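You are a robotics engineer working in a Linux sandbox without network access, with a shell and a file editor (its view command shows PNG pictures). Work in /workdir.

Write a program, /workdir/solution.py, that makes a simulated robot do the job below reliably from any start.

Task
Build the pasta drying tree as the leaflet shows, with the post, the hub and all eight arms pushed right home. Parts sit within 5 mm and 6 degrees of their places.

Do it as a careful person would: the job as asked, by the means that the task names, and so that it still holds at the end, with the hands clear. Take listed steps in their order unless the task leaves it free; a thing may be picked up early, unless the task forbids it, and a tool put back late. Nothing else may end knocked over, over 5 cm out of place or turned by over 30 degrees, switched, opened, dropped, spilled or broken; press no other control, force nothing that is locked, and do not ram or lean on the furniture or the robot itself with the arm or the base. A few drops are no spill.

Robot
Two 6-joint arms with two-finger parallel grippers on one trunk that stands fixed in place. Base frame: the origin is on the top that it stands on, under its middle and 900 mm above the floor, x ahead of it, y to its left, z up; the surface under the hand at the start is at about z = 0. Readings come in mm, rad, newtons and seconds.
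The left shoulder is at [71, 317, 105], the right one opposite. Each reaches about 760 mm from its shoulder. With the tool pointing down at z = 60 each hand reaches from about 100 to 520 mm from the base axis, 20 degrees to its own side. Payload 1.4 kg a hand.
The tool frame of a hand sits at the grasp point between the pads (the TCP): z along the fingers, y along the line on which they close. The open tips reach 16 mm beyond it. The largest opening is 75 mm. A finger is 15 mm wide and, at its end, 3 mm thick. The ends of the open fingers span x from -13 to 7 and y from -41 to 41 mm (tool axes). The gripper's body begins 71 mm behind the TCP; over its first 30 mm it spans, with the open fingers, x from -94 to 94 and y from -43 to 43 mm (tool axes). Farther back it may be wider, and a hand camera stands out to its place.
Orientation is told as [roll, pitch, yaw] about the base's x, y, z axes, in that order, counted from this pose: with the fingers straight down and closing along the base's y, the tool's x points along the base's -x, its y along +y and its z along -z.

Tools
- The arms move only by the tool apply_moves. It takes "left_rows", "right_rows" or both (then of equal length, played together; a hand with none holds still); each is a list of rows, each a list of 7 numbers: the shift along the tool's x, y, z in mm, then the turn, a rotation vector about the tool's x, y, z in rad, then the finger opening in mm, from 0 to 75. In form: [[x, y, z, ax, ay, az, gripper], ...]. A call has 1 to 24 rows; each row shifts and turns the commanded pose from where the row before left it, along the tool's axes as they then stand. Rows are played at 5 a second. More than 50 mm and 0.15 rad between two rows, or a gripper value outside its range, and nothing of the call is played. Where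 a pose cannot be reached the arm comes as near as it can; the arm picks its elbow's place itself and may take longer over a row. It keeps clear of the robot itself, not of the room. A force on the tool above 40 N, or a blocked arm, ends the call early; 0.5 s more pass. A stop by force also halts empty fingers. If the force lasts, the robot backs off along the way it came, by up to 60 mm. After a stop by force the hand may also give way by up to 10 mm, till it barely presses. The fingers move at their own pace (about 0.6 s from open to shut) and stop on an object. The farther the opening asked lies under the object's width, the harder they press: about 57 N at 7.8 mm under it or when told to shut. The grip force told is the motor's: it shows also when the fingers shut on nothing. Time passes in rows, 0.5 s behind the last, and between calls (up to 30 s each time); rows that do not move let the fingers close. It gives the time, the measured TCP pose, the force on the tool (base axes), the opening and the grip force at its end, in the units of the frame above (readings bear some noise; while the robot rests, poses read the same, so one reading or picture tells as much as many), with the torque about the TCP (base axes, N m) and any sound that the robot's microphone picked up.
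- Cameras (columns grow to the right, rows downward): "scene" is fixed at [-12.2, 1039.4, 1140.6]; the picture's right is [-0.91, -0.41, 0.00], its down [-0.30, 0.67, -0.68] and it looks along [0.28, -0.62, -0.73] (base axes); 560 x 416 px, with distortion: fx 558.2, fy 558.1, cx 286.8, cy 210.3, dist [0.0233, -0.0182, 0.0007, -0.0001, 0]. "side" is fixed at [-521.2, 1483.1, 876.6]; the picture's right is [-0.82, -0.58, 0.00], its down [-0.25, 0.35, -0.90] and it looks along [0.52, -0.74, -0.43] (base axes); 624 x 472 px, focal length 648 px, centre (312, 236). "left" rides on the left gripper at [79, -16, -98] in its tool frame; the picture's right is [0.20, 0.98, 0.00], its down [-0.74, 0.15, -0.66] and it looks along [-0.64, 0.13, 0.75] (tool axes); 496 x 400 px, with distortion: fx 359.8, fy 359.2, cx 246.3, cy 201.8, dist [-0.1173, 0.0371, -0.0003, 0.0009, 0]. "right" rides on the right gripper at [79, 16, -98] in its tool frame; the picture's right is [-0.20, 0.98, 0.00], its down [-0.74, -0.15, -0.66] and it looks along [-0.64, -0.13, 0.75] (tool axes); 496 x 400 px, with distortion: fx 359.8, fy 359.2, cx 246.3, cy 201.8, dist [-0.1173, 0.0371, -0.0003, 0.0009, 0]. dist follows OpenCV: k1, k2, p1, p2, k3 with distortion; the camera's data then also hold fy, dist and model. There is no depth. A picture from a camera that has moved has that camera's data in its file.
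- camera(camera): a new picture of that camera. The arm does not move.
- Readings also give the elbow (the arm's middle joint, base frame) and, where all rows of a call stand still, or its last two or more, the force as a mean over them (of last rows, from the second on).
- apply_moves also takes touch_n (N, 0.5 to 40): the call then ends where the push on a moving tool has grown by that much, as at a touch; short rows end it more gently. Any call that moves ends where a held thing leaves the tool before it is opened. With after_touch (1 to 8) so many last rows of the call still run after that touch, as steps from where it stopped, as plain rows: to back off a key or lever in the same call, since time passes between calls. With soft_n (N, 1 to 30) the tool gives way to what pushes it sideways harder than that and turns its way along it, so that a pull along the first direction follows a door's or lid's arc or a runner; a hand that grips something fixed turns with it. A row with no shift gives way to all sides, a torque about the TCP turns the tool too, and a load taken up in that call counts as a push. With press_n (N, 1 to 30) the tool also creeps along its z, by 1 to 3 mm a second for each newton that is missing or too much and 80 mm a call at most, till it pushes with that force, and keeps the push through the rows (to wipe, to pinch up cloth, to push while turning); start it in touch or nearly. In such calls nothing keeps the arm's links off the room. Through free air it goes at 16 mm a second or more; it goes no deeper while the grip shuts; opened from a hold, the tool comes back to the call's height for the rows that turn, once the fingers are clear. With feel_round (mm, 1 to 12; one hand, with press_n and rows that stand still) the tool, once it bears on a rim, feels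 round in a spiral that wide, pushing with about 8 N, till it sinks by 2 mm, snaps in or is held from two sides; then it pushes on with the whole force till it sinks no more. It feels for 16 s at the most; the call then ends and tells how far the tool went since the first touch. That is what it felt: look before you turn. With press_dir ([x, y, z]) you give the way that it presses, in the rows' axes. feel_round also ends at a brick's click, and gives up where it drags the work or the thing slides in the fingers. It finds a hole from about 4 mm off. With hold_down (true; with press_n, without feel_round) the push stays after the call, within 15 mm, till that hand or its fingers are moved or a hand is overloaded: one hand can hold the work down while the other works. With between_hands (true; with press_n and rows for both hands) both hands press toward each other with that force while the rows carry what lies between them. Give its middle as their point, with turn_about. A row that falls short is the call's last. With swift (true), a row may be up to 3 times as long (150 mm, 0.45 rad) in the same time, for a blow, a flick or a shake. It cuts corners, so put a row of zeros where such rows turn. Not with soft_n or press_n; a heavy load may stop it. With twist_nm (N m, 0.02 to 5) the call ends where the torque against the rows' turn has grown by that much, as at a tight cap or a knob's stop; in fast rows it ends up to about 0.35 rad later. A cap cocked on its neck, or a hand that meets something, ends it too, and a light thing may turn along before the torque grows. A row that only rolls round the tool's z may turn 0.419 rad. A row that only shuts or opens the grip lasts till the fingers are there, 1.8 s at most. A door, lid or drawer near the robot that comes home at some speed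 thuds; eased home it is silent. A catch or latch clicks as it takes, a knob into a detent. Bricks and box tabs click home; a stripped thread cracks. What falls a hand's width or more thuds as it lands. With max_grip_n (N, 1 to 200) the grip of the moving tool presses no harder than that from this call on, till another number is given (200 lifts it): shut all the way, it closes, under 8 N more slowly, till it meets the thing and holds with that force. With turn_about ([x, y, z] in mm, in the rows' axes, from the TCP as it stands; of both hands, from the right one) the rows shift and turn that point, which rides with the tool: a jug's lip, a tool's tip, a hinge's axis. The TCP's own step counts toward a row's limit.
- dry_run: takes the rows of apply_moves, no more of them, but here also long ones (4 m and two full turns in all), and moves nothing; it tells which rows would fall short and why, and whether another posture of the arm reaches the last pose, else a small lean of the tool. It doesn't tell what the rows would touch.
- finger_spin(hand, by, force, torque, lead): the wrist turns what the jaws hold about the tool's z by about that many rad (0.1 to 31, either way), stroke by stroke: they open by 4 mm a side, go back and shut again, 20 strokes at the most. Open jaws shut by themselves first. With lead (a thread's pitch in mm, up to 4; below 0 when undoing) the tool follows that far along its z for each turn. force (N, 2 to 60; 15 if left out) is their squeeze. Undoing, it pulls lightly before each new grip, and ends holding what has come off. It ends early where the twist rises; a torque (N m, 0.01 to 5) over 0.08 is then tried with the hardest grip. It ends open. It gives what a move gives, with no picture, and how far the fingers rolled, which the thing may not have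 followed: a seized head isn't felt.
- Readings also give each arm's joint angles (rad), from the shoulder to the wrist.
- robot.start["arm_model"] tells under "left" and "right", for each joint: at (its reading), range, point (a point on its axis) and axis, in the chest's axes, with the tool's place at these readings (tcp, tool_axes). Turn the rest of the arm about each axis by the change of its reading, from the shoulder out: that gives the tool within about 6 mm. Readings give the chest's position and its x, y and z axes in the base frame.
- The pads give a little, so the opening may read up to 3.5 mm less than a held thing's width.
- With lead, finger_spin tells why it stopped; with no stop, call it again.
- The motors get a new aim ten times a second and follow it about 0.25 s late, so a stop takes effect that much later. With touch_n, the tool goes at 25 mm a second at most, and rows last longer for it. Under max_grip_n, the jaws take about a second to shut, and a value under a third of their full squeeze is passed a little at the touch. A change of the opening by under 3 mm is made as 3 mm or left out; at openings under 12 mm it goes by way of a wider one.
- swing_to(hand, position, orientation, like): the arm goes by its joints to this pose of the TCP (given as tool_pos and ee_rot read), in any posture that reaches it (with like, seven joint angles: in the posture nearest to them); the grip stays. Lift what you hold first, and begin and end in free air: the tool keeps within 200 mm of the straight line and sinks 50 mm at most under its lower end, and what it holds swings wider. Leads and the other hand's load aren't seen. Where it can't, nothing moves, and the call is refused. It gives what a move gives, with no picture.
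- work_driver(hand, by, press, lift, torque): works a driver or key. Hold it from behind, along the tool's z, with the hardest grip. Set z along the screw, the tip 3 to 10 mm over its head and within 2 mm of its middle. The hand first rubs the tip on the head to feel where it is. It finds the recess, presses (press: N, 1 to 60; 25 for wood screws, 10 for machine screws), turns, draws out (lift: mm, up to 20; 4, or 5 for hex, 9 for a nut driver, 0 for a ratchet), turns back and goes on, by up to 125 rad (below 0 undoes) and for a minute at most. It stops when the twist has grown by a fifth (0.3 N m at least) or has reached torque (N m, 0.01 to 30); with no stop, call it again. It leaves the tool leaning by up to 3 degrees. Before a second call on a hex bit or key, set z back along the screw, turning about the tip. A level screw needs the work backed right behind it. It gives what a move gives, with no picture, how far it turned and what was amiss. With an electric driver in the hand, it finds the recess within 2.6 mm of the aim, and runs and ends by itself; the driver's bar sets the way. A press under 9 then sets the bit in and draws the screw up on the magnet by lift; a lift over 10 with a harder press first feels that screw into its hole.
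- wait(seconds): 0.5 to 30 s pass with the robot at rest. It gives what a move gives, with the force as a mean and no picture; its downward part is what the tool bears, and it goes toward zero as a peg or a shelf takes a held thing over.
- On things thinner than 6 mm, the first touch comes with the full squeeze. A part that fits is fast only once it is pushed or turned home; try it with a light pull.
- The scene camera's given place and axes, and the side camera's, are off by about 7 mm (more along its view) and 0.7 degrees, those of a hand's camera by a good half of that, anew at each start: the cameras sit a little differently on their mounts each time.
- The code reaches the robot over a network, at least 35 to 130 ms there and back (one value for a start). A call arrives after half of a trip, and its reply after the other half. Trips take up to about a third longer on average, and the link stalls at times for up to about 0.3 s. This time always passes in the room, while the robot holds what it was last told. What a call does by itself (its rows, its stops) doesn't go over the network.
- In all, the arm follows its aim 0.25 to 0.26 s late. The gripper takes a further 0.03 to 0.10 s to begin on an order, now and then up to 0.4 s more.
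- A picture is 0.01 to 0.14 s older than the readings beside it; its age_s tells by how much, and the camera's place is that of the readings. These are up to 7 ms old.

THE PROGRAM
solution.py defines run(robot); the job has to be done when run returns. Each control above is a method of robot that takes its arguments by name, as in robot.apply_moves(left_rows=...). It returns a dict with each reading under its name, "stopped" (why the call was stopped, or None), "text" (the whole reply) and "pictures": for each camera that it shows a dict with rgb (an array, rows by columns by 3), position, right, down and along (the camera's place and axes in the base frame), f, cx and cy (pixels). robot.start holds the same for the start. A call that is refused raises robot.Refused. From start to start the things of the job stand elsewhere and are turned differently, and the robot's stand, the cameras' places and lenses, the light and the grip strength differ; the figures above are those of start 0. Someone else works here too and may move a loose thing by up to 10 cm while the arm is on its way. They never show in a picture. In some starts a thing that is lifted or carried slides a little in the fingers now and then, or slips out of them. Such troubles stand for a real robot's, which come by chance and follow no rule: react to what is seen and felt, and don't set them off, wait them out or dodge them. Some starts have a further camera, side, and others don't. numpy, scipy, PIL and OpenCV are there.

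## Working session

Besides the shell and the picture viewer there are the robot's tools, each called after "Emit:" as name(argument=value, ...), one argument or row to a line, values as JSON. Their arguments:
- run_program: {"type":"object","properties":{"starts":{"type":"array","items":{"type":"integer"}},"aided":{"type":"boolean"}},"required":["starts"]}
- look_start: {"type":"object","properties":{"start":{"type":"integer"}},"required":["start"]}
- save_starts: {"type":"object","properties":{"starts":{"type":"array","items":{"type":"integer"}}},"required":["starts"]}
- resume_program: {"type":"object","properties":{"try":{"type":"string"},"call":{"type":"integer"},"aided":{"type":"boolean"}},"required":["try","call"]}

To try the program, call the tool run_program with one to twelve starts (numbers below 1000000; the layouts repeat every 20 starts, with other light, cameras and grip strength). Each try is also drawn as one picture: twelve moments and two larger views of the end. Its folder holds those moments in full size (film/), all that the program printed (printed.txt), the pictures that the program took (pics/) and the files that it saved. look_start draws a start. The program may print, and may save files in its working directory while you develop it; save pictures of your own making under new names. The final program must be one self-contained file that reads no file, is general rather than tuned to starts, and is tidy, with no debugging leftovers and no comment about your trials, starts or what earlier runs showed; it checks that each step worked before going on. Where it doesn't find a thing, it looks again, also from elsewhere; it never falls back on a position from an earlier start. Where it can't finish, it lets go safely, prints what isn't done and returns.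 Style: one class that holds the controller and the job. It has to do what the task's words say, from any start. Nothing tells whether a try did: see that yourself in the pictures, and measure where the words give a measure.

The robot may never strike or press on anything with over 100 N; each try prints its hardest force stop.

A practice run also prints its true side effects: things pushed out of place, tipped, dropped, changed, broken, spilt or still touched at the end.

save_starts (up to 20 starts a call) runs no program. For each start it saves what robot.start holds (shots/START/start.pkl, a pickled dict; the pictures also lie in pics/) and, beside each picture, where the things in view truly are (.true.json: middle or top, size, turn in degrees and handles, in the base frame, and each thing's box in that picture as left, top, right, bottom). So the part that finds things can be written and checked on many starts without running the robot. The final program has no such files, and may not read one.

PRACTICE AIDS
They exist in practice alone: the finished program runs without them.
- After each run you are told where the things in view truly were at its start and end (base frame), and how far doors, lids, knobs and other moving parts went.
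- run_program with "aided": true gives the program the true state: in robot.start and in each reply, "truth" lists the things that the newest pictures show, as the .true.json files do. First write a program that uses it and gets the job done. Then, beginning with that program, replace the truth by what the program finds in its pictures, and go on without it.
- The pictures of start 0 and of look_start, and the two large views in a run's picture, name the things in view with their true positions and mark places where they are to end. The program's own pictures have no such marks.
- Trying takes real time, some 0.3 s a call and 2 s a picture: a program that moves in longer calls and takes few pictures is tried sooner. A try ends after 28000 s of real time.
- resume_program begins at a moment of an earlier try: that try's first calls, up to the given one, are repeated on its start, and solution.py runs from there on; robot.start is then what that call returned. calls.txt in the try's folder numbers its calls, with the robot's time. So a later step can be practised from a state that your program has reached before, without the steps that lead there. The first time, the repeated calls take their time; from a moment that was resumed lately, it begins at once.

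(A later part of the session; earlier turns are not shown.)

```bash
cd /workdir; cat src/2_vis.py
```

```text
    # ---------------------------------------------------------------- vision

    @staticmethod
    def shot(arm, picture):
        image = picture['rgb'].astype(np.float32)
        return Rec(arm=arm, image=image, holes=True, size=np.array(image.shape[1::-1]), f=picture['f'],
                   focal=np.array([picture['f'], picture.get('fy', picture['f'])]),
                   centre=np.array([picture['cx'], picture['cy']]),
                   dist=picture.get('dist', np.zeros(5)))

    @staticmethod
    def pixels(shot, points):
        """Pixels of points in the camera's frame."""
        x, y = np.moveaxis(points[..., :2] / np.maximum(points[..., 2:], 1), -1, 0)
        k1, k2, p1, p2, k3 = shot.dist
        r = np.minimum(x * x + y * y, 1.5)
        gain = 1 + r * (k1 + r * (k2 + r * k3))
        return shot.centre + shot.focal * np.stack([x * gain + 2 * p1 * x * y + p2 * (r + 2 * x * x),
                                                    y * gain + 2 * p2 * x * y + p1 * (r + 2 * y * y)], -1)

    @staticmethod
    def colours(shot, pixels):
        u, v = np.moveaxis(pixels.astype(np.float32), -1, 0)
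        return cv2.remap(shot.image, u.copy(), v.copy(), cv2.INTER_LINEAR, borderMode=cv2.BORDER_REPLICATE)

    @staticmethod
    def likeness(kind, colours):
        """A measure that is higher on that kind of surface than around it."""
        red, green, blue = np.moveaxis(colours, -1, 0)
        if kind == 'wood':
            return 3 * (red - (green + blue) / 2) / (red + green + blue + 60)
        if kind == 'red':
            return 3 * (red - green) / (red + green + blue + 60)
        return -0.5 * np.log(colours.max(-1) + 30)

    @staticmethod
    def finger_solids(width):
        """Three convex pieces for each finger, and the gripper's body."""
        solids = [np.array([[x, side * (width / 2 + y), z] for x0, x1, y0, y1, z in FINGER[k:k + 2]
                            for x, y in ((x0, y0), (x1, y0), (x1, y1), (x0, (y0 + y1) / 2 - 1.4))])
                  for side in (-1, 1) for k in range(3)]
        return solids + [np.vstack([square(1, z) * [54, 66, 1] - 40 * X for z in (-66, -90)])]

    @staticmethod
    def hull(points):
        """The outline of a convex solid in the camera's frame, as far as it is in front."""
        front, back = points[points[:, 2] >= 15], points[points[:, 2] < 15]
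        if len(front) < 3:
            return None
        if len(back):
            way = unit(back.mean(0) - front.mean(0))
            front = np.vstack([front, front + way * (15 - front[:, 2:]) / way[2]])
        flat = (1000 * front[:, :2] / front[:, 2:]).astype(np.float32)
        return front[cv2.convexHull(flat, returnPoints=False)[:, 0]]

    @staticmethod
    def beyond(outline, points):
        """How far (rad) points are seen outside an outline."""
        sides = unit(np.cross(np.roll(outline, -1, 0), outline))
        return (unit(points) @ sides.T).max(1)

    @staticmethod
    def trace(outline, step):
        """Points along an outline, evenly spaced as seen, and the outline's direction there."""
        ahead = np.roll(outline, -1, 0)
        lengths = norm(unit(ahead) - unit(outline), axis=1)
        ends = np.cumsum(lengths)
        at = np.arange(step / 2, ends[-1], step)
        k = np.searchsorted(ends, at)
        t = 1 - (ends[k] - at) / lengths[k]
        a, b = norm(outline[k], axis=1), norm(ahead[k], axis=1)
        t = t * a / (t * a + (1 - t) * b)
        return outline[k] + t[:, None] * (ahead - outline)[k], unit(ahead - outline)[k]

    def outlines(self, shot):
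        """Outlines of the own fingers and of all parts and their holes, in the camera's frame."""
        arm = shot.arm
        view, found = inv(self.eye(arm)), []
        for k, solid in enumerate(self.finger_solids(arm.width)):
            kind = 'finger' if k in (0, 1, 3, 4) else 'mask'
            found.append((arm, kind, self.hull(carry(inv(self.mount(arm)), solid))))
        for part in self.known():
            T = view @ self.where(part)
            for kind, solid in KIT[part.kind].solids:
                behind = kind == 'red' and inv(T)[2, 3] < HOLE_LEVEL
                found.append((part, 'mask' if behind else kind, self.hull(carry(T, solid))))
            for face, rim in KIT[part.kind].holes:
                face = T @ face
                if shot.holes and face[2, 3] > 40 and unit(face[:3, 3]) @ face[:3, 2] < -0.4:
                    found.append((part, 'hole', self.hull(carry(face, rim))))
        return [Rec(owner=owner, kind=kind, line=line) for owner, kind, line in found
                if line is not None and len(line) > 2]

    def in_view(self, shot, points):
        """Which points lie in the picture and not behind a robot arm."""
        pixels = self.pixels(shot, points)
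        seen = (points[:, 2] > 20) & (pixels > 4).all(1) & (pixels < shot.size - 5).all(1)
        for arm in self.arms:
            links = self.balls(arm, arm.q, held=False)
            balls = np.vstack(links[:2] if arm is shot.arm else links)
            centres = carry(inv(self.eye(shot.arm)), balls[:, :3])
            along = np.clip(unit(points[seen]) @ centres.T, 0, norm(points[seen], axis=1)[:, None])
            apart = (centres ** 2).sum(1) + along ** 2 - 2 * along * (unit(points[seen]) @ centres.T)
            seen[seen] = (apart > (balls[:, 3] + 1) ** 2).all(1)
        return seen

    def edges(self, shot, things):
        """Visible edge points of these things, each with how it shifts across the edge."""
        arm, outlines = shot.arm, self.outlines(shot)
        eye, eye_motion, edges = self.eye(arm), self.motion(arm), []
        eye_motion[:, arm.slots[MOUNT]] = screw(eye)
        for shape in outlines:
            if shape.kind == 'mask' or shape.owner not in things:
                continue
            points, ways = self.trace(shape.line, (2.5 if shape.kind == 'hole' else 4) / shot.f)
            seen = self.in_view(shot, points)
            for other in outlines:
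                if other is not shape and seen.any() and self.may_hide(other, shape):
                    margin = 5 if other.owner is arm and shape.owner is not arm else 2.5
                    seen[seen] = self.beyond(other.line, points[seen]) > margin / shot.f
            if not seen.any():
                continue
            points, ways = points[seen], ways[seen]
            pixels = self.pixels(shot, points)
            slopes = np.stack([(self.pixels(shot, points + 0.01 * a) - pixels) / 0.01 for a in (X, Y, Z)], -1)
            normals = unit(np.einsum('nij,nj->ni', slopes, ways))[:, ::-1] * [1, -1]
            push = np.einsum('ni,nij->nj', normals, slopes) @ eye[:3, :3].T
            J = np.c_[push, np.cross(carry(eye, points), push)] @ (self.motion(shape.owner) - eye_motion)
            bias = shape.kind in ('wood', 'red')
            J[:, arm.slots[BIAS]] = bias
            noise = np.hypot(0.3, (0.4 if shape.kind == 'hole' else 0.12) * shot.f / points[:, 2])
            edges.append(Rec(owner=shape.owner, kind=shape.kind, normals=normals, J=J, noise=noise, points=points,
                             pixels=pixels + normals * bias * arm.errors[BIAS]))
        return edges

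    @staticmethod
    def may_hide(other, shape):
        """Whether an edge is of no use where it overlaps this other outline."""
        if other.kind == 'hole':
            return False
        if shape.kind == 'finger':
            return other.owner is shape.owner
        if shape.kind in ('hole', 'red'):
            return other.owner is not shape.owner and (
                other.owner.kind != 'foot' and (other.owner.kind, shape.owner.kind) != ('post', 'hub'))
        return True

    def profiles(self, shot, edge, reach):
        """Colours across an edge at half-pixel steps, and how like an edge each step is."""
        steps = np.arange(-2 * reach - 5, 2 * reach + 6) / 2
        across = edge.pixels[:, None] + steps[:, None] * edge.normals[:, None]
        aside = (edge.normals[:, ::-1] * [1, -1])[:, None]
        colours = sum(self.colours(shot, across + k * aside) for k in (-1, 0, 1)) / 3
        like = self.likeness(edge.kind, colours)
        return colours, like[:, 3:-7] - like[:, 7:-3]

    def locate_edge(self, shot, edge, reach):
        """Sets how far out each point's edge is in the picture, and whether there is one."""
        colours, response = self.profiles(shot, edge, reach)
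        steps = np.arange(-2 * reach, 2 * reach + 1) / 2
        best = (response * np.exp(-0.5 * (steps / reach) ** 2)).argmax(1)
        rows = np.arange(len(best))
        window = colours[rows[:, None], best[:, None] + np.arange(11)]
        inner, outer = window[:, :2].mean(1), window[:, -2:].mean(1)
        change = inner - outer
        share = np.einsum('nkc,nc->nk', window[:, 2:-2] - outer[:, None], change)
        share /= (change ** 2).sum(1)[:, None] + 1e-6
        edge.offset = steps[best] - 1.75 + 0.5 * share.clip(-0.1, 1.1).sum(1)
        found = (response[rows, best] > 0.09) & (norm(change, axis=1) > 22)
        edge.found = found & (sum(np.roll(found, k) for k in range(-3, 4)) >= 6)
        edge.wooden = self.likeness('wood', colours[:, [0, -1]]) > 0.16

    def lock_on(self, shot, edges):
        """The likeliest change of state that lays uncertain edges on those of the picture."""
        J = np.vstack([edge.J for edge in edges])
        values, vectors = np.linalg.eigh(self.cov)
        root = vectors * np.sqrt(values.clip(0))
        U, S, Vt = np.linalg.svd(J @ root, full_matrices=False)
        moves, reach = (U * S)[:, :8], 45
        spread = norm(moves, axis=1).max()
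        if spread < 2:
            return np.zeros(self.size)
        response = np.vstack([self.profiles(shot, edge, reach)[1] for edge in edges]).clip(0, 0.25)
        mean, scatter = np.zeros(moves.shape[1]), 1.3 * np.eye(moves.shape[1])
        for blur in np.geomspace(max(spread / 3, 2), 1.5, 5):
            smooth = cv2.dilate(response.astype(np.float32), np.ones((1, int(blur) * 2 + 1)))
            smooth = cv2.GaussianBlur(smooth, (0, 1), blur)
            draws = mean + self.rng.normal(size=(1500, len(mean))) @ scatter
            draws[0] = mean
            index = np.rint(2 * (draws @ moves.T + reach)).astype(int).clip(0, 4 * reach)
            score = smooth[np.arange(len(J)), index].sum(1) - 0.15 * (draws ** 2).sum(1)
            elite = draws[np.argsort(-score)[:30]]
            mean, scatter = elite[0], np.linalg.cholesky(np.cov(elite.T) + 1e-4 * np.eye(len(mean))).T
        return root @ (mean @ Vt[:len(mean)])

    def align(self, shot, things, search):
        """Moves the state until the things' edges match. Gives the edges and the new covariance."""
        total, cov = np.zeros(self.size), self.cov
        edges = self.edges(shot, things)
        if search and edges:
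            total = self.lock_on(shot, edges)
            self.nudge(total)
        for reach in (9, 6, 4, 3, 3):
            edges = self.edges(shot, things)
            if not edges:
                break
            for edge in edges:
                self.locate_edge(shot, edge, reach)
            J, offset, noise = (np.concatenate([getattr(edge, key) for edge in edges])
                                for key in ('J', 'offset', 'noise'))
            trust = np.concatenate([edge.found / (3 + edge.found.sum() / 25) for edge in edges])
            step = np.zeros(self.size)
            for width in np.geomspace(reach / 2, max(0.7, reach / 6), 3):
                weight = trust / (noise * (1 + ((offset - J @ step) / np.hypot(width, noise)) ** 2)) ** 2
                info = J.T @ (J * weight[:, None])
                cov = np.linalg.solve(np.eye(self.size) + self.cov @ info, self.cov)
                step = cov @ (J.T @ (weight * offset) + info @ total) - total
            self.nudge(step)
            total += step
        return edges, (cov + cov.T) / 2

    def snapshot(self):
        return self.cov.copy(), [arm.errors for arm in self.arms], [part.T for part in self.parts]

    def restore(self, snapshot):
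        self.cov = snapshot[0].copy()
        for arm, errors in zip(self.arms, snapshot[1]):
            arm.errors = errors
        for part, T in zip(self.parts, snapshot[2]):
            part.T = T

    def fit(self, shot, things, search=True, strict=False):
        """Updates the filter from a picture. Gives the things that it confirms and refutes."""
        before, things, refuted = self.snapshot(), list(things), []
        while True:
            edges, cov = self.align(shot, things, search)
            support = np.array([self.support(thing, edges, strict) for thing in things])
            if not (support < (0.8 if strict else 0.55)).any():
                self.cov = cov
                return [thing for thing, share in zip(things, support) if share > 0], refuted
            refuted.append(things.pop(np.nanargmin(support)))
            self.restore(before)

    @staticmethod
    def support(thing, edges, strict):
        """The share of a thing's outline that is there, leaving out wood seen against wood.
        A bar's sides fit anywhere along it, so its ends count apart."""
        hits, counts = np.zeros(2), np.zeros(2)
        for edge in (edge for edge in edges if edge.owner is thing):
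            hit = edge.found & (abs(edge.offset) < 0.8 + edge.noise)
            counted = hit | ~edge.wooden.all(1) if edge.kind == 'wood' else hit
            end = abs(edge.J[:, thing.slots[2]]) > 0.25 if thing.kind in ('post', 'rod') else hit
            hits += hit.sum(), (edge.found & (abs(edge.offset) < 2.5) & end).sum()
            counts += counted.sum(), (counted & end).sum()
        if counts[0] < (30 if strict else 12):
            return np.nan
        if hits[1] < 2 and (strict or counts[1] > 5):
            return 0
        return hits[0] / counts[0]

    def best_pose(self, shot, part, poses):
        """Of poses with the same outline, takes the one whose holes the picture shows best."""
        scores = []
        for part.T in poses:
            rims = [self.profiles(shot, edge, 2)[1].max(1).clip(0, 0.25)
                    for edge in self.edges(shot, [part]) if edge.kind == 'hole']
            scores.append(np.concatenate(rims + [np.zeros(10)]).mean())
        part.T = poses[np.argmax(scores)]
        return max(scores) - min(scores)

    def top_view(self, shot, level, kind):
        """The picture laid flat at a height, 2 mm a cell: +1 on that kind of surface, -1 on
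        its ground, 0 where it is hidden or shows a known part. Also gives the place of cell (0, 0)."""
        grid = np.stack(np.broadcast_arrays(np.arange(40, 700, 2.0), np.arange(-560, 900, 2.0)[:, None],
                                            level), -1)
        points = carry(inv(self.eye(shot.arm)), grid)
        coarse = points[1::3, 1::3]
        free = self.in_view(shot, coarse.reshape(-1, 3)).reshape(coarse.shape[:2])
        free = np.pad(np.kron(free, np.ones((3, 3), bool)), (0, 2))[:len(grid), :grid.shape[1]]
        for shape in self.outlines(shot):
            if shape.kind != 'hole':
                free[free] = self.beyond(shape.line, points[free]) > 3 / shot.f
        colours = self.colours(shot, self.pixels(shot, points))
        like = self.likeness(kind, colours)
        if kind == 'wood':
            green = -self.likeness('red', colours)
            flat = free * (np.clip(10 * like - 0.5, 0, 1) - np.clip(15 * green - 0.6, 0, 1))
        else:
            flat = free * np.clip(10 * like - 5.5, -1, 1)
        x, y, w, h = cv2.boundingRect(free.astype(np.uint8))
        return flat[y:y + max(h, 1), x:x + max(w, 1)].astype(np.float32), grid[y, x]

    def spot_round(self, shot, level, kind, radius):
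        """The best guess, if any, for the middle of a disc at this height."""
        flat, corner = self.top_view(shot, level, kind)
        r = 2 * np.hypot(*np.mgrid[-60:61, -60:61]) / radius
        core, rim = (cv2.filter2D(flat, -1, mask / mask.sum(), borderType=cv2.BORDER_CONSTANT)
                     for mask in (r < 0.9, (r > 1.1) & (r < 1.1 + 16 / radius)))
        score = (core - rim) * (core > 0.55) * (rim < -0.35)
        row, column = np.unravel_index(score.argmax(), score.shape)
        return [corner + [2 * column, 2 * row, 0]] if score.max() > 0 else []

    def spot_bars(self, shot, level, length, width):
        """Guesses for the poses of bars that lie at this height, best first."""
        flat, corner = self.top_view(shot, level, 'wood')
        size, middle = int(np.hypot(*flat.shape)) + 60, (np.array(flat.shape[::-1]) - 1) / 2
        guesses = []
        for yaw in np.arange(0, pi, radians(2.5)):
            back = 1.0 * spin(Z, yaw)[:2, :3]
            back[:, 2] = middle - back[:, :2].sum(1) * size / 2
            turned = cv2.warpAffine(flat, back, (size, size), flags=cv2.INTER_LINEAR | cv2.WARP_INVERSE_MAP)
            strip, tip = cv2.blur(turned, (length // 4 * 2 - 1, 3)), cv2.blur(turned, (5, 3))
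            aside, ahead = int(0.4 * width + 2), length // 4 + 3
            flanks = -np.maximum(np.roll(strip, aside, 0), np.roll(strip, -aside, 0))
            ends = sum(np.roll(tip, k * (ahead - 7), 1) - np.roll(tip, k * ahead, 1) for k in (-1, 1))
            score = (np.minimum(strip, flanks) + 0.1 * ends) * (ends > 1) * (flanks > 0.3) * (strip > 0.45)
            for row, column in np.argwhere((score > 0) & (score == cv2.dilate(score, np.ones((15, 41))))):
                centre = corner + np.r_[2 * back @ [column, row, 1], 0]
                guesses.append((score[row, column], shift(centre) @ spin(Z, yaw) @ spin(Y, pi / 2)))
        best = []
        for _, T in sorted(guesses, key=lambda guess: -guess[0]):
            if all(norm(carry(inv(other), [T[:3, 3]])[0] / [99, 20, length / 2]) > 1 for other in best):
                best.append(T)
        return best

    def discover(self, shot):
        """Searches a picture for the parts whose place isn't known."""
        for kind in KIT:
            missing = [part for part in self.parts if part.kind == kind and part.T is None]
            if not missing:
                continue
            if kind == 'foot':
                guesses = [shift(p - 20 * Z) for p in self.spot_round(shot, BOARD + 20, 'wood', 80)]
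            elif kind == 'hub':
                guesses = [shift(p - KNOB_LEVEL * Z)
                           for p in self.spot_round(shot, BOARD + KNOB_LEVEL, 'red', 15)]
            else:
                guesses = self.spot_bars(shot, BOARD + 12, *((260, 24) if kind == 'post' else (170, 12)))
            for T in guesses:
                if missing and self.adopt(shot, missing[0], T):
                    missing.pop(0)

    def adopt(self, shot, part, T):
        """Tries a guess for a part that lies loose, and keeps it if the picture bears it out."""
        before = self.snapshot()
        height, tilt = (0.5, 0.15) if part.kind == 'foot' else (6, 2)
        self.put(part, None, T, 0, 0)
        self.loosen(part, [25, 25, height], [tilt, tilt, 8], about=pose(T[:3, :3].T))
        shot.holes = False
        good = part in self.fit(shot, [part], search=False, strict=True)[0]
        shot.holes = True
        if good and part.kind in ('foot', 'hub'):
            period = pi / 2 if part.kind == 'foot' else pi / 4
            good = self.best_pose(shot, part, part.T @ spin(Z, np.arange(-8, 8) / 16 * period)) > 0.03
            good = good and part in self.fit(shot, [part], search=False)[0]
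        if not good:
            self.restore(before)
        return good

    def root(self, part):
        """The lowest part of those that are joined with this one."""
        return self.root(part.parent) if part.parent in self.parts else part

    def shake(self, part, mm):
        """Allows for a part having slid in the fingers, or on the board."""
        if part.parent:
            self.loosen(part, np.array([1, 0.05, 1]) * mm, np.array([0.15, 1.2, 0.15]) * mm, inv(part.T))
        else:
            level = pose(self.where(part)[:3, :3].T)
            self.loosen(part, np.array([1, 1, 0.02]) * mm, np.array([0.02, 0.02, 0.5]) * mm, level)

    def look(self, arm):
        """Takes a picture, updates all that it shows, and gives the parts that it confirms.
        A part that isn't where it was is sought close by; a loose one is else forgotten."""
        shot = self.shot(arm, self.robot.camera(camera=arm.name)['pictures'][arm.name])
        seen, refuted = self.fit(shot, self.known())
        for root in [part for part in self.parts if part in map(self.root, refuted)]:
            before = self.snapshot()
            family = [part for part in self.known() if self.root(part) is root]
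            self.shake(root, 6)
            found, missed = self.fit(shot, family)
            if any(part in found for part in refuted):
                seen += found
            else:
                self.restore(before)
                if family == [root] and root.parent is None:
                    root.T = None
        missing = [part for part in self.parts if part.T is None]
        self.discover(shot)
        return seen + [part for part in missing if part.T is not None]
```

```bash
cd /workdir; cat src/3_move.py src/4_job.py
```

```text
    # ---------------------------------------------------------------- planning

    @staticmethod
    def hand_balls(arm, width):
        side = -1 if arm.name == 'left' else 1
        balls = [beads([-44, 0, -180], [-44, 0, -110], 31), [[86, 17 * side, -106, 17]],
                 beads([-10, 3 * side, -118], [70, 15 * side, -108], 8)]
        balls += [beads([-78, y, -86], [-8, y, -86], 19) for y in (-27, 0, 27)]
        finger = np.vstack([[[0, 1.5, 11, 5.5], [1, 2.5, 2, 6], [-11, 2, 2, 5.5], [-1, 4, -10, 8],
                             [-20, 3, -10, 7], [-4, 7, -24, 11], [-29, 5, -24, 10]],
                            beads([-46, 9, -43], [-6, 11, -43], 13),
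                            beads([-66, 13, -62], [-5, 13, -60], 15)])
        return np.vstack(balls + [(finger + [0, width / 2, 0, 0]) * [1, s, 1, 1] for s in (-1, 1)])

    def balls(self, arm, q, held=True, width=None):
        """Spheres round the base, upper arm, forearm, wrist and hand, with what the hand holds."""
        frames = self.frames(arm, q)
        hand = self.hand_balls(arm, arm.width if width is None else width)
        if held and arm.held:
            load = KIT[arm.held.kind].balls
            hand = np.vstack([hand, np.c_[carry(arm.held.T, load[:, :3]), load[:, 3]]])
        return [np.concatenate([carry(T, B[:, :3]), np.broadcast_to(B[:, 3:], T.shape[:-2] + (len(B), 1))], -1)
                for T, B in zip(frames[:4] + frames[6:], arm.balls + [hand])]

    @staticmethod
    def between(balls, others):
        """Smallest gap between two sets of spheres."""
        a, b = balls[..., :3], others[..., :3]
        squares = (a * a).sum(-1)[..., None] + (b * b).sum(-1)[..., None, :] - 2 * a @ b.swapaxes(-1, -2)
        return (np.sqrt(squares.clip(0)) - balls[..., 3:] - others[..., None, :, 3]).min((-1, -2))

    def part_gap(self, balls, ignore=()):
        """Smallest gap between spheres and the parts that no hand holds."""
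        gap = np.full(balls.shape[:-2], 99.0)
        for part in self.known():
            if part not in ignore and part.parent not in self.arms:
                x, y, z = np.moveaxis(carry(inv(self.where(part)), balls[..., :3]), -1, 0)
                for radius, z0, z1 in KIT[part.kind].hull:
                    out, over = np.hypot(x, y) - radius, np.maximum(z0 - z, z - z1)
                    apart = np.hypot(out.clip(0), over.clip(0)) + np.maximum(out, over).clip(None, 0)
                    gap = np.minimum(gap, (apart - balls[..., 3]).min(-1))
        return gap

    def room_gap(self, balls):
        """Smallest gap to the board, the robot's mast, the leaflet that leans back at the far
        side of the bench area and the clutter round that area."""
        x, y, z, radius = np.moveaxis(balls, -1, 0)
        (_, y0), (x1, y1) = self.bench
        sides = np.maximum.reduce([np.minimum(y - y0, y1 - y), z - 200, 180 - x])
        slope = np.minimum.reduce([0.85 * (x1 - x) + 0.52 * z, y - y0 - 110, y1 - 110 - y])
        front = np.maximum.reduce([x1 - x, z - 280, slope])
        mast = np.hypot((x - 20).clip(0), y) - 50
        return (np.minimum.reduce([sides, front, mast, np.where(radius < 7.5, z + 10, z) - BOARD]) - radius).min(-1)

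    def clearance(self, arm, q, ignore=(), width=None, alone=False):
        """Smallest gap between the arm at q and anything else."""
        base, upper, *outer = self.balls(arm, q, width=width)
        moving = np.concatenate(outer, -2)
        gaps = [self.room_gap(moving), self.part_gap(np.concatenate([upper, moving], -2), ignore),
                self.between(np.concatenate(outer[1:], -2), np.concatenate([base, upper], -2)) - 5]
        if not alone:
            other = self.other(arm)
            gaps.append(self.between(moving, np.vstack(self.balls(other, other.q))) - 10)
        return np.minimum.reduce(gaps)

    def other(self, arm):
        return self.left if arm is self.right else self.right

    def margin(self, arm, tools, **options):
        """For rows of tool poses: the least room, in mm or in degrees to a joint limit."""
        q = self.aim(arm, tools)
        room = np.degrees(self.slack(arm, q)).min(-1)
        near = np.flatnonzero(room > 0)
        for k in np.array_split(near, 1 + len(near) * q.shape[1] // 150) if len(near) else ():
            room[k] = np.minimum(room[k], self.clearance(arm, q[k], **options).min(-1))
        return room

    def route(self, arm, goal):
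        """A clear path of joint angles to the goal, by growing a random tree from either end."""
        ends = np.array([arm.goal, goal])
        room = self.clearance(arm, ends)

        def clear(a, b):
            q = np.linspace(a, b, int(norm((b - a) * LEVERS) / 14) + 2)
            away = norm((q[:, None] - ends) * LEVERS, axis=-1)
            return (self.clearance(arm, q) > np.minimum((room - 2 + away / 12).min(1), 22)).all()

        trees = [[[end]] for end in ends]
        path = list(ends) if clear(*ends) else None
        for k in range(0 if path else 1500):
            target = ends[0] + self.rng.random() * (goal - ends[0]) + self.rng.normal(size=6) * (0.25 + k / 500)
            target = target.clip(arm.limits[0] + 0.07, arm.limits[1] - 0.07)
            grown, facing = (min(tree, key=lambda branch: norm((branch[-1] - target) * LEVERS))
                             for tree in (trees[k % 2], trees[1 - k % 2]))
            way = target - grown[-1]
            node = grown[-1] + way * min(1, self.rng.uniform(40, 220) / norm(way * LEVERS))
            if clear(grown[-1], node):
                trees[k % 2].append(grown + [node])
                if clear(node, facing[-1]):
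                    path = (grown + [node] + facing[::-1])[::-1 if k % 2 else 1]
                    break
        if path is None:
            raise RuntimeError(f'no clear way for the {arm.name} arm')
        short = [0]
        while short[-1] < len(path) - 1:
            short.append(next(k for k in range(len(path) - 1, short[-1], -1)
                              if k == short[-1] + 1 or clear(path[short[-1]], path[k])))
        return [path[k] for k in short[1:]]

    def viewpoint(self, arm, points, distance, way, ignore=()):
        """Joint angles from which the camera sees these points, looking about along the given way."""
        point = np.mean(points, 0)
        heading = np.arctan2(*(point - arm.links[0][:3, 3])[1::-1])
        yaw, pitch, roll, column, row, far = self.rng.uniform(
            [-1.7, -0.3, -2.2, -0.2, -0.4, 0.85], [1.7, 1.9, 2.2, 0.2, -0.05, 1.2], (12000, 6)).T
        eyes = spin(Z, heading + yaw) @ spin(Y, -pitch) @ DOWN @ spin(Z, roll) @ self.mount(arm)
        rays = np.einsum('nij,nj->ni', eyes[:, :3, :3], unit(np.c_[column, row, np.ones(len(row))]))
        eyes[:, :3, 3] = point - distance * far[:, None] * rays
        q = self.aim(arm, eyes @ inv(self.mount(arm)))
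        seen = carry(inv(eyes), points).reshape(-1, 3)
        hidden = (abs(seen[:, :2]) > seen[:, 2:] * [0.66, 0.52]).any(1)
        for solid in self.finger_solids(arm.width):
            outline = self.hull(carry(inv(self.mount(arm)), solid))
            hidden |= self.beyond(outline, seen) < 0.03
        cost = (np.arccos(rays @ unit(np.asarray(way, float))) + norm((q - arm.q) * LEVERS, axis=1) / 2000
                + 2 * hidden.reshape(len(q), -1).mean(1))
        order = np.argsort(cost)
        order = order[self.slack(arm, q[order]) > 0.08][:900]
        other = np.vstack(self.balls(self.other(arm), self.other(arm).q, held=False))
        for batch in (order[k:k + 60] for k in range(0, len(order), 60)):
            sight = np.linspace(eyes[batch, :3, 3], point - 30 * rays[batch], 14, axis=1)
            sight = np.concatenate([sight, np.full(sight.shape[:2] + (1,), 10)], -1)
            good = ((self.clearance(arm, q[batch]) > 22) & (self.between(sight, other) > 0)
                    & (self.part_gap(sight, ignore) > -4))
            if good.any():
                return q[batch[good.argmax()]]
        return None

    # ---------------------------------------------------------------- moving

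    def play(self, paths, **options):
        """Sends (arm, joint commands) pairs of equal length as rows."""
        for k in range(0, len(paths[0][1]), 24):
            rows = {}
            for arm, path in paths:
                tools = self.chain(arm, np.vstack([arm.sent, path[k:k + 24]]))[6]
                steps = untwist(inv(tools[:-1]) @ tools[1:])
                rows[arm.name + '_rows'] = np.c_[steps, np.full(len(steps), arm.grip)].tolist()
                arm.sent = path[k:k + 24][-1]
            reply = self.robot.apply_moves(**rows, **options)
            self.note(reply)
            if reply['stopped'] or any('out of reach' in key for key in reply):
                for arm, _ in paths:
                    arm.sent = arm.goal = arm.q
                    arm.trim, arm.load = np.zeros(6), np.zeros(6)
                raise RuntimeError(f"the move was stopped: {reply['stopped'] or 'out of reach'}")

    def follow(self, routes, pace=28.0, rest=1, **options):
        """Moves arms along (arm, joint waypoints) pairs together, at about pace mm a row."""
        curves = []
        for arm, waypoints in routes:
            arm.goal = waypoints[-1]
            bend = arm.trim - arm.load / STIFFNESS
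            nodes = np.vstack([arm.sent, np.clip(np.add(waypoints, bend), *arm.limits + [[0.004], [-0.004]])])
            fine = np.vstack([nodes[:1]] + [np.linspace(a, b, 21)[1:] for a, b in zip(nodes, nodes[1:])])
            tools = self.chain(arm, fine)[6]
            steps = untwist(inv(tools[:-1]) @ tools[1:])
            cost = np.maximum(norm(steps[:, :3], axis=1), 230 * norm(steps[:, 3:], axis=1)) + 1e-6
            curves.append((np.r_[0, np.cumsum(cost)], fine))
        count = int(max(length[-1] for length, _ in curves) / pace) + 1
        at = np.r_[np.arange(1, count + 1) / count, np.ones(rest)]
        self.play([(arm, np.array([np.interp(at * length[-1], length, column) for column in fine.T]).T)
                   for (arm, _), (length, fine) in zip(routes, curves)], **options)

    def go(self, arm, goal):
        """Takes a clear way to these joint angles."""
        arm.trim = np.zeros(6)
        self.follow([(arm, self.route(arm, goal))], rest=2)
        if arm.held:
            self.shake(arm.held, 1.5)

    def straight(self, arm, T):
        """Joint waypoints of the straight line to the tool pose T."""
        start = self.frames(arm, arm.goal)[6]
        q = self.aim(arm, start @ twist(np.linspace(0, 1, 9)[1:, None] * untwist(inv(start) @ T)))
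        if self.slack(arm, q).min() < 0:
            raise RuntimeError(f'the {arm.name} arm is at a joint limit')
        return q

    def slide(self, arm, T, pace=12.0, **options):
        self.follow([(arm, self.straight(arm, T))], pace, **options)

    def servo(self, targets, gain=0.6, **options):
        """Short moves to (arm, tool pose) pairs. Friction leaves the joints off their goals, so
        a share of the last miss is added to the commands."""
        for arm, _ in targets:
            arm.trim = arm.trim + gain * (arm.goal - arm.q)
        self.follow([(arm, self.straight(arm, T)) for arm, T in targets], **{'pace': 4.0, **options})

    def fingers(self, arms, opening):
        for arm in arms:
            arm.grip = float(opening)
        self.play([(arm, np.tile(arm.sent, (4, 1))) for arm in arms])

    def view(self, arm, points, distance, way, ignore=()):
        """Looks at some points from a good place. Gives the parts that the picture confirms."""
        q = self.viewpoint(arm, points, distance, way, ignore)
        if q is None:
            return []
        self.go(arm, q)
        return self.look(arm)

    # ---------------------------------------------------------------- the job

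    def survey(self):
        """Finds the parts, and with them the errors of both arms."""
        for arm in self.arms:
            self.fit(self.shot(arm, self.robot.start['pictures'][arm.name]), [arm])
        for arm in self.arms:
            self.slide(arm, shift([-30, -np.sign(arm.links[0][1, 3]) * 30, 20]) @ self.where(arm), 25)
        for arm, ys in ((self.left, (540, 420, 300, 180)), (self.right, (-130, -10, 110, 230))):
            for y in ys:
                patch = [[x, y + aside, 20] for x in (220, 300, 380, 460, 520) for aside in (-55, 0, 55)]
                self.view(arm, patch, 310, -Z)
            self.park(arm)
        ends = np.vstack([carry(self.where(rod), [ROD_HALF * Z, -ROD_HALF * Z]) for rod in self.rods])
        self.bench = np.array([ends.min(0)[:2] - 60, ends.max(0)[:2] + [30, 80]])

    def park(self, arm):
        side = np.sign(arm.links[0][1, 3])
        self.go(arm, np.radians([25 * side, -120, 105, 75, 0, 0]))

    @staticmethod
    def grips(depths, alongs, pitches, leans=(0,)):
        """Tool poses on a bar that lies with its x up, pitched toward its -z."""
        lean, depth, along, pitch = np.reshape(np.meshgrid(leans, depths, alongs, pitches), (4, -1))
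        return (spin(Z, radians(lean)) @ shift(np.c_[depth, 0 * depth, along])
                @ spin(Y, -pi / 2 - radians(pitch)))

    def plan(self, arm, part, turns, grips, seats, opening):
        """The roomiest grip on a loose part, whose axes are renamed by one of the turns to suit.
        With it the part must reach all poses in one row of the seats."""
        picks = shift(np.outer([0, 60], Z)) @ ((self.where(part) @ turns)[:, None] @ grips).reshape(-1, 1, 4, 4)
        first = self.margin(arm, picks, ignore=[part], width=opening, alone=True).reshape(len(turns), -1)
        places = (seats @ grips[:, None, None]).reshape(-1, *seats.shape[1:])
        second = self.margin(arm, places, ignore=[part], width=opening, alone=True).reshape(len(grips), -1).max(1)
        room = np.minimum(first + 10, second) + 0.1 * (first + second)
        turn, grip = np.unravel_index(room.argmax(), room.shape)
        print('plan', turn, grip, first[turn, grip], second[grip])
        self.attach(part, None, turns[turn])
        return grips[grip]

    def best_seat(self, arm, base, seats):
        """Of the poses on a base that suit the held part, the roomiest to reach."""
        tools = self.where(base) @ seats[:, None] @ shift(np.outer([0, 32], Z)) @ inv(arm.held.T)
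        room = self.margin(arm, tools, ignore=[base], alone=True)
        print('seats', room)
        return seats[room.argmax()]

    def upright(self, part):
        """Turns of a lying bar that bring its x up, with either end as its tip."""
        up = self.where(part)[2]
        roll = np.arctan2(up[1], up[0])
        roll -= wrap(roll, pi / 2) * (part is self.post)
        return spin(Z, roll) @ spin(X, np.array([0, pi]))

    def pick(self, arm, part, grip, opening):
        def above(height):
            return shift(height * Z) @ self.where(part) @ grip
        self.fingers([arm], opening)
        self.go(arm, self.aim(arm, above(70)))
        self.look(arm)
        self.slide(arm, above(30))
        self.look(arm)
        self.slide(arm, above(4), 8)
        self.servo([(arm, above(0))])
        print('grasp miss', untwist(inv(above(0)) @ self.where(arm)))
        self.fingers([arm], 0)
        print('width', arm.width, self.reply[arm.name + '_finger_force'])
        slip = untwist(inv(self.where(arm)) @ above(0)) * [1, 0, 1, 0, 1, 0]
        self.put(part, arm, twist(slip) @ inv(grip), 0, 0)
        self.loosen(part, [2, 0.25, 2], [0.6, 2, 0.6], about=grip)
        arm.held = part
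        self.slide(arm, shift(70 * Z) @ self.where(arm))
        self.look(arm)


def run(robot):
    TreeBuilder(robot).build()
```

```bash
cd /workdir; cat dev/dbg.py dev/off.py dev/mk.sh dev/truth.py dev/mont.py; cat solution.py; cat runs/016_start1/calls.txt | tail -30
```

```text
"""Development harness: logs calls, draws overlays, saves checkpoints."""
import sys, pickle, time, copy, os, traceback
import numpy as np, cv2
sys.path.insert(0,'/workdir/dev')
import main
from main import *
np.set_printoptions(suppress=True, precision=2, linewidth=200)
class Proxy:
    def __init__(s, robot): s._r=robot; s.log=[('start',{},robot.start)]; s.start=robot.start; s.Refused=robot.Refused
    def __getattr__(s, name):
        f=getattr(s._r,name)
        def call(**kw):
            r=f(**kw); s.log.append((name,kw,r))
            extra={k:v for k,v in r.items() if not k.startswith(('left_','right_','chest')) and 'joints allow' not in k and k not in ('stopped','text','pictures','truth','time_s','taken')}
            if r.get('stopped') or extra: print('   !',len(s.log)-1,r.get('stopped'),extra)
            return r
        return call
def overlay(b, shot, sc=2):
    im=cv2.resize(shot.image[:,:,::-1].astype(np.uint8),None,fx=sc,fy=sc,interpolation=cv2.INTER_CUBIC)
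    for e in b.edges(shot,b.known()+[shot.arm]):
        b.locate_edge(shot,e,3); hit=e.found&(abs(e.offset)<0.8+e.noise)
        for p,h in zip((e.pixels+.5)*sc-.5,hit): cv2.circle(im,tuple(np.round(p).astype(int)),1,(255,0,0) if h else (0,0,255),-1)
    return im
import copyreg
def _mk(): return Rec()
copyreg.pickle(Rec,lambda r:(_mk,(),r.__dict__))
def upgrade(d):
    from types import SimpleNamespace as SN
    m={id(x):Rec(**x.__dict__) for x in d['arms']+d['parts']}
    f=lambda v:[f(x) for x in v] if isinstance(v,list) else m.get(id(v),v)
    for r in m.values(): r.__dict__.update({k:f(v) for k,v in r.__dict__.items()})
    return {k:f(v) for k,v in d.items()}
def state(b):
    return {k:v for k,v in b.__dict__.items() if k not in('robot','reply','last')}
class Dev(TreeBuilder):
    def __init__(s, robot, ckpt=None):
        os.makedirs('ov',exist_ok=True); os.makedirs('st',exist_ok=True)
        p=Proxy(robot); s.base_call=0
        if ckpt:
            s.__dict__.update(upgrade(pickle.load(open(ckpt,'rb')))); s.robot=p; s.base_call=int(os.path.basename(ckpt)[:4]); s.reply=robot.start
        else: super().__init__(p)
    @property
    def n(s): return len(s.robot.log)-1+s.base_call
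    def mark(s,tag=''):
        pickle.dump(state(s),open('st/%04d%s.pkl'%(s.n,tag),'wb'))
        if tag: print('== mark',s.n,tag,'t',s.reply.get('time_s'))
    def shot(s,arm,pic):
        s.last=TreeBuilder.shot(arm,pic); return s.last
    def look(s,arm,*a,**k):
        s.mark(); t=time.process_time()
        before=s.eye(arm); P=[None if p.T is None else inv(before)@s.where(p) for p in s.parts]
        seen=super().look(arm,*a,**k); e=s.eye(arm)
        d=[(p.name.replace(' ',''),'new' if T is None else round(float(norm((inv(e)@s.where(p)-T)[:3,3])),1)) for p,T in zip(s.parts,P) if p in seen]
        lost=[p.name for p,T in zip(s.parts,P) if T is not None and p.T is None]
        print('look',s.n,arm.name[0],' '.join('%s:%s'%x for x in d),'LOST %s'%lost if lost else '','%.1fs'%(time.process_time()-t))
        cv2.imwrite('ov/%04d.jpg'%s.n,overlay(s,s.last),[1,88])
        return seen
    def dump(s):
        for p in s.known():
            T=s.where(p); G=s.motion(p); C=inv(screw(T))@G; sd=np.sqrt(np.diag(C@s.cov@C.T))*[1,1,1,57.3,57.3,57.3]
            print('  ',p.name,T[:3,3],'z',T[:3,2],'x',T[:3,0],'sd',sd)
        for a in s.arms:
            print('  ',a.name,np.degrees(a.errors[:30]).reshape(5,6).round(2).tolist(),a.errors[30:]*np.r_[1,1,1,57.3,57.3,57.3,1,1,1,57.3,57.3,57.3,1])
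    def save(s): pickle.dump(s.robot.log,open('log.pkl','wb'))
def guard(f):
    def run(robot):
        box=[]
        try: f(robot,box)
        except Exception: traceback.print_exc(file=sys.stdout)
        finally:
            if box: box[0].save()
    return run
def tru(b,names=('post','hub','foot')):
    r=b.robot.log[-1][2]; out=[]
    t=r.get('truth') or []
    if isinstance(t,dict): t=t.get('things',t)
    for x in t:
        if any(x['name'].endswith(n) for n in names): out.append((x['name'].split()[-1],x['centre'],x.get('yaw'),x.get('tilt')))
    return out
def resume(robot,box,run,tag):
    import glob
    b=Dev(robot,sorted(glob.glob('/workdir/runs/%s/st/*%s.pkl'%(run if '_' in str(run) else '%03d_*'%run,tag)))[-1]); box.append(b); return b
DEG=np.array([1,1,1,57.3,57.3,57.3])
import sys; sys.path.insert(0,'/workdir/dev')
from dbg import *
import glob
def load(run,tag):
    d=glob.glob('/workdir/runs/%03d_*'%run)[0] if isinstance(run,int) else '/workdir/runs/'+run
    os.chdir('/workdir/tmp')
    log=pickle.load(open(d+'/log.pkl','rb'))
    class R: start=log[0][2]; Refused=Exception
    f=sorted(glob.glob(d+'/st/*%s*.pkl'%tag))[-1]
    b=Dev(R,f); b.full=log; return b
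cat /workdir/src/[0-9]_*.py > /workdir/dev/main.py
from dbg import *
import json
LAY={}
def true_parts(start):
    """true start poses (foot, post, hub, rods) for a layout"""
    import glob
    th={}
    for f in glob.glob(f'/workdir/shots/{start%20}/pics/*.true.json'):
        for t in json.load(open(f))['things']: th.setdefault(t['name'],{})[tuple(t['centre'])]=t
    p=list(th['drying tree post'].values())[0]; h=list(th['drying tree hub'].values())[0]
    f=np.array(p['centre'])+[-35,150,-12]
    out=[shift(f),shift(p['centre'])@spin(Y,pi/2),shift(np.array(h['centre'])-30*Z)@spin(Z,radians(h['yaw']+90))]
    for y in (224,268,312,356,-226,-270,-314,-358): out.append(shift(f+[95,y,16])@spin(Y,pi/2))
    return out
import sys, cv2, numpy as np, glob, os
def mont(files, out, cols=3, sc=1.0, gam=1.0):
    ims=[]
    for f in files:
        im=cv2.imread(f) if isinstance(f,str) else f
        if gam!=1: im=(255*(im/255.)**gam).astype(np.uint8)
        if sc!=1: im=cv2.resize(im,None,fx=sc,fy=sc,interpolation=cv2.INTER_CUBIC if sc>1 else cv2.INTER_AREA)
        im=im.copy()
        if isinstance(f,str): cv2.putText(im,os.path.basename(f)[:-4],(3,14),0,0.5,(255,255,0),1)
        ims.append(im)
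    H=max(i.shape[0] for i in ims); W=max(i.shape[1] for i in ims)
    rows=(len(ims)+cols-1)//cols
    M=np.zeros((rows*H,cols*W,3),np.uint8)
    for k,i in enumerate(ims): M[k//cols*H:k//cols*H+i.shape[0],k%cols*W:k%cols*W+i.shape[1]]=i
    cv2.imwrite(out,M)
if __name__=='__main__':
    run=glob.glob(f'/workdir/runs/{int(sys.argv[1]):03d}_*')[0]
    cols=int(sys.argv[2]); sc=float(sys.argv[3])
    fs=[]
    for a in sys.argv[4:]:
        fs+=sorted(glob.glob(f'{run}/pics/{int(a):03d}_*.png')) if a.isdigit() else sorted(glob.glob(f'{run}/{a}'))
    mont(fs,'/workdir/tmp/m.png',cols,sc)
import sys; sys.path.insert(0,'/workdir/dev')
from dbg import *
@guard
def run(robot,box):
    b=resume(robot,box,13,'in')
    arm,part,seat=b.right,b.post,b.seat
    T=b.where(arm)
    for f in (6,12,0):
        arm.load=b.torques(b.frames(arm,arm.goal),b.where(part)[:3,3],f*Z)
        b.servo([(arm,T)],gain=0,rest=3)
    b.fingers([arm],60); arm.held=None
    b.put(part,b.foot,seat,[.3,.3,.3],[.4,.4,1.5]); b.shake(b.foot,1.5)
    b.slide(arm,b.where(arm)@shift(-50*Z)); b.look(arm); b.look(b.left); b.park(arm)
    b.mark('post')
    arm,part=b.left,b.hub
    az,pitch=np.radians(np.reshape(np.meshgrid(np.arange(0,45,7.5),(45,50,55,60)),(2,-1)))
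    grips=shift(53*Z)@spin(Z,az)@spin(Y,-pitch)@DOWN
    turns=spin(Z,np.arange(8)*pi/4)
    seats=turns@shift(SHOULDER*Z)
    stops=b.where(b.post)@seats[:,None]@np.array([shift(h*Z)@spin(Z,a) for h in (0,32) for a in (0,pi/4)])
    G=b.plan(arm,part,turns,grips,stops,55)
    b.pick(arm,part,G,55); b.mark('picked')
    seat=b.best_seat(arm,b.post,seats)
    b.go(arm,b.aim(arm,shift([-20,65,30])@b.where(b.post)@seat@inv(part.T)))
    b.view(b.right,np.vstack([carry(b.where(part),ring(40,0,6)),carry(b.where(b.post),[[0,0,130],[0,0,80]])]),190,[0.3,0.6,0.65])
    b.mark('under')
    print(b.best_pose(b.last,part,part.T@turns[:2]))
    cv2.imwrite('ov/x.jpg',overlay(b,b.last))
58 105.2 s camera
59 107.3 s apply_moves
60 107.4 s camera
61 109.5 s apply_moves
62 109.5 s camera
63 111.4 s apply_moves
64 111.5 s camera
65 114.1 s apply_moves
66 116.7 s apply_moves
67 120.7 s apply_moves
68 122.3 s apply_moves
69 124.1 s apply_moves
70 124.2 s camera
71 125.1 s camera
72 131.6 s apply_moves
73 133.8 s apply_moves
74 135.4 s apply_moves
75 138.4 s apply_moves
76 138.5 s camera
77 141.0 s apply_moves
78 141.1 s camera
79 143.6 s apply_moves
80 144.8 s apply_moves
81 146.6 s apply_moves
82 148.6 s apply_moves
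83 148.7 s camera
84 153.4 s apply_moves
85 159.2 s apply_moves
86 161.0 s apply_moves
87 161.1 s camera
```

View /workdir/start0/pics/000_scene.png

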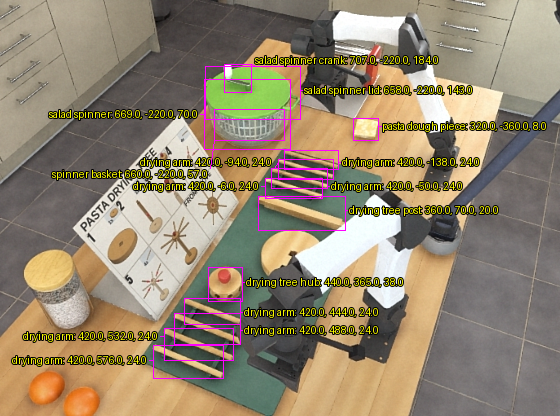

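```bash
cd /workdir; ls runs; ls runs/016_start1 runs/016_start1/st runs/016_start1/ov; cat runs/016_start1/printed.txt; cat dev/st6.py
```

```text
002_start4
003_start1
004_start1
005_start1
005_start9
006_start1
007_start1
008_start1
009_start1
010_start1
011_start1
012_start1
013_start1
014_start1
015_start1
016_start1
runs/016_start1:
calls.txt
film
film.png
log.pkl
ov
pics
printed.txt
solution.py
st

runs/016_start1/ov:
0070.jpg
0071.jpg
0076.jpg
0078.jpg
0083.jpg
0087.jpg
x.jpg

runs/016_start1/st:
0069.pkl
0070.pkl
0073post.pkl
0075.pkl
0077.pkl
0082.pkl
0083picked.pkl
0086.pkl
0087under.pkl
look 70 r post1:1.2  0.7s
look 71 l foot0:1.1 post1:0.8 rod7:0.2  0.8s
== mark 73 post t 133.8
plan 7 18 14.55025153297074 26.07978544511245
look 76 l hub2:1.5  0.7s
look 78 l hub2:1.5  0.8s
grasp miss [ 1.12 -0.32 -0.15  0.    0.    0.  ]
width 28.7 53.8
look 83 l hub2:0.8  1.0s
== mark 83 picked t 148.6
seats [-37.34  28.64  28.49 -39.34 -85.54 -91.55 -91.37 -84.89]
look 87 r post1:2.8 hub2:6.9  0.9s
== mark 87 under t 161.0
0.02767678115437966
import sys; sys.path.insert(0,'/workdir/dev')
from off import *
b=load(16,'picked')
for a in b.arms: a.held=None; a.errors=USUAL_ERRORS.copy()
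for p in b.parts: p.T=None; p.parent=None
b.bench=np.array([[0,-250],[535,650.]])
b.post.parent=b.foot; b.post.T=shift(136*Z); b.hub.parent=b.post; b.hub.T=shift(110*Z)
seat=lambda k: HOLE_FRAMES[k]@shift((ROD_HALF-HOLE_DEPTH)*Z)
for r,k in zip(b.rods,(1,2,3,5,6,7)): r.parent=b.hub; r.T=seat(k)
P=[30,38,46]; A=[-30,-15,0,20,40]; rolls=np.arange(-90,91,15)
grips=b.grips([5],A,P)
for xy in ((325,170),(325,220),(325,270),(275,270),(300,250)):
    print(xy)
    for psi in range(90,171,10):
        b.foot.T=shift([*xy,8])@spin(Z,radians(psi)); t=''
        for arm,k in ((b.left,0),(b.right,4)):
            S=b.where(b.hub)@seat(k)@spin(Z,pi+radians(rolls))
            tools=((S[:,None]@shift(np.outer([-3,32],Z)))@grips[:,None,None]).reshape(-1,2,4,4)
            m=b.margin(arm,tools,width=30,alone=True).reshape(len(A),len(P),len(rolls))
            i=np.unravel_index(m.argmax(),m.shape); t+='  %s %5.1f along %3d pitch %d roll %3d |'%(arm.name[0],m.max(),A[i[0]],P[i[1]],rolls[i[2]])+str(m.max((1,2)).round().astype(int))
        print('  ',psi,t)
```

```bash
cd /workdir; ls tmp | head -80; ls
```

```text
005_start1.pkl
005_start1b.pkl
005_start9.pkl
005_start9b.pkl
b
c1.txt
c9.txt
cal_005_start1.pkl
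cal_005_start9.pkl
cal_008_start1.pkl
d27.py
f1.py
fr.py
m.png
m0.png
m1.png
m12.png
m18.png
m6.png
o1.txt
o9.txt
ov
st
t1.py
t1b.py
t2.py
wb.py
z.png
z2.png
dev
pics
runs
shots
solution.py
src
start0
tmp
```

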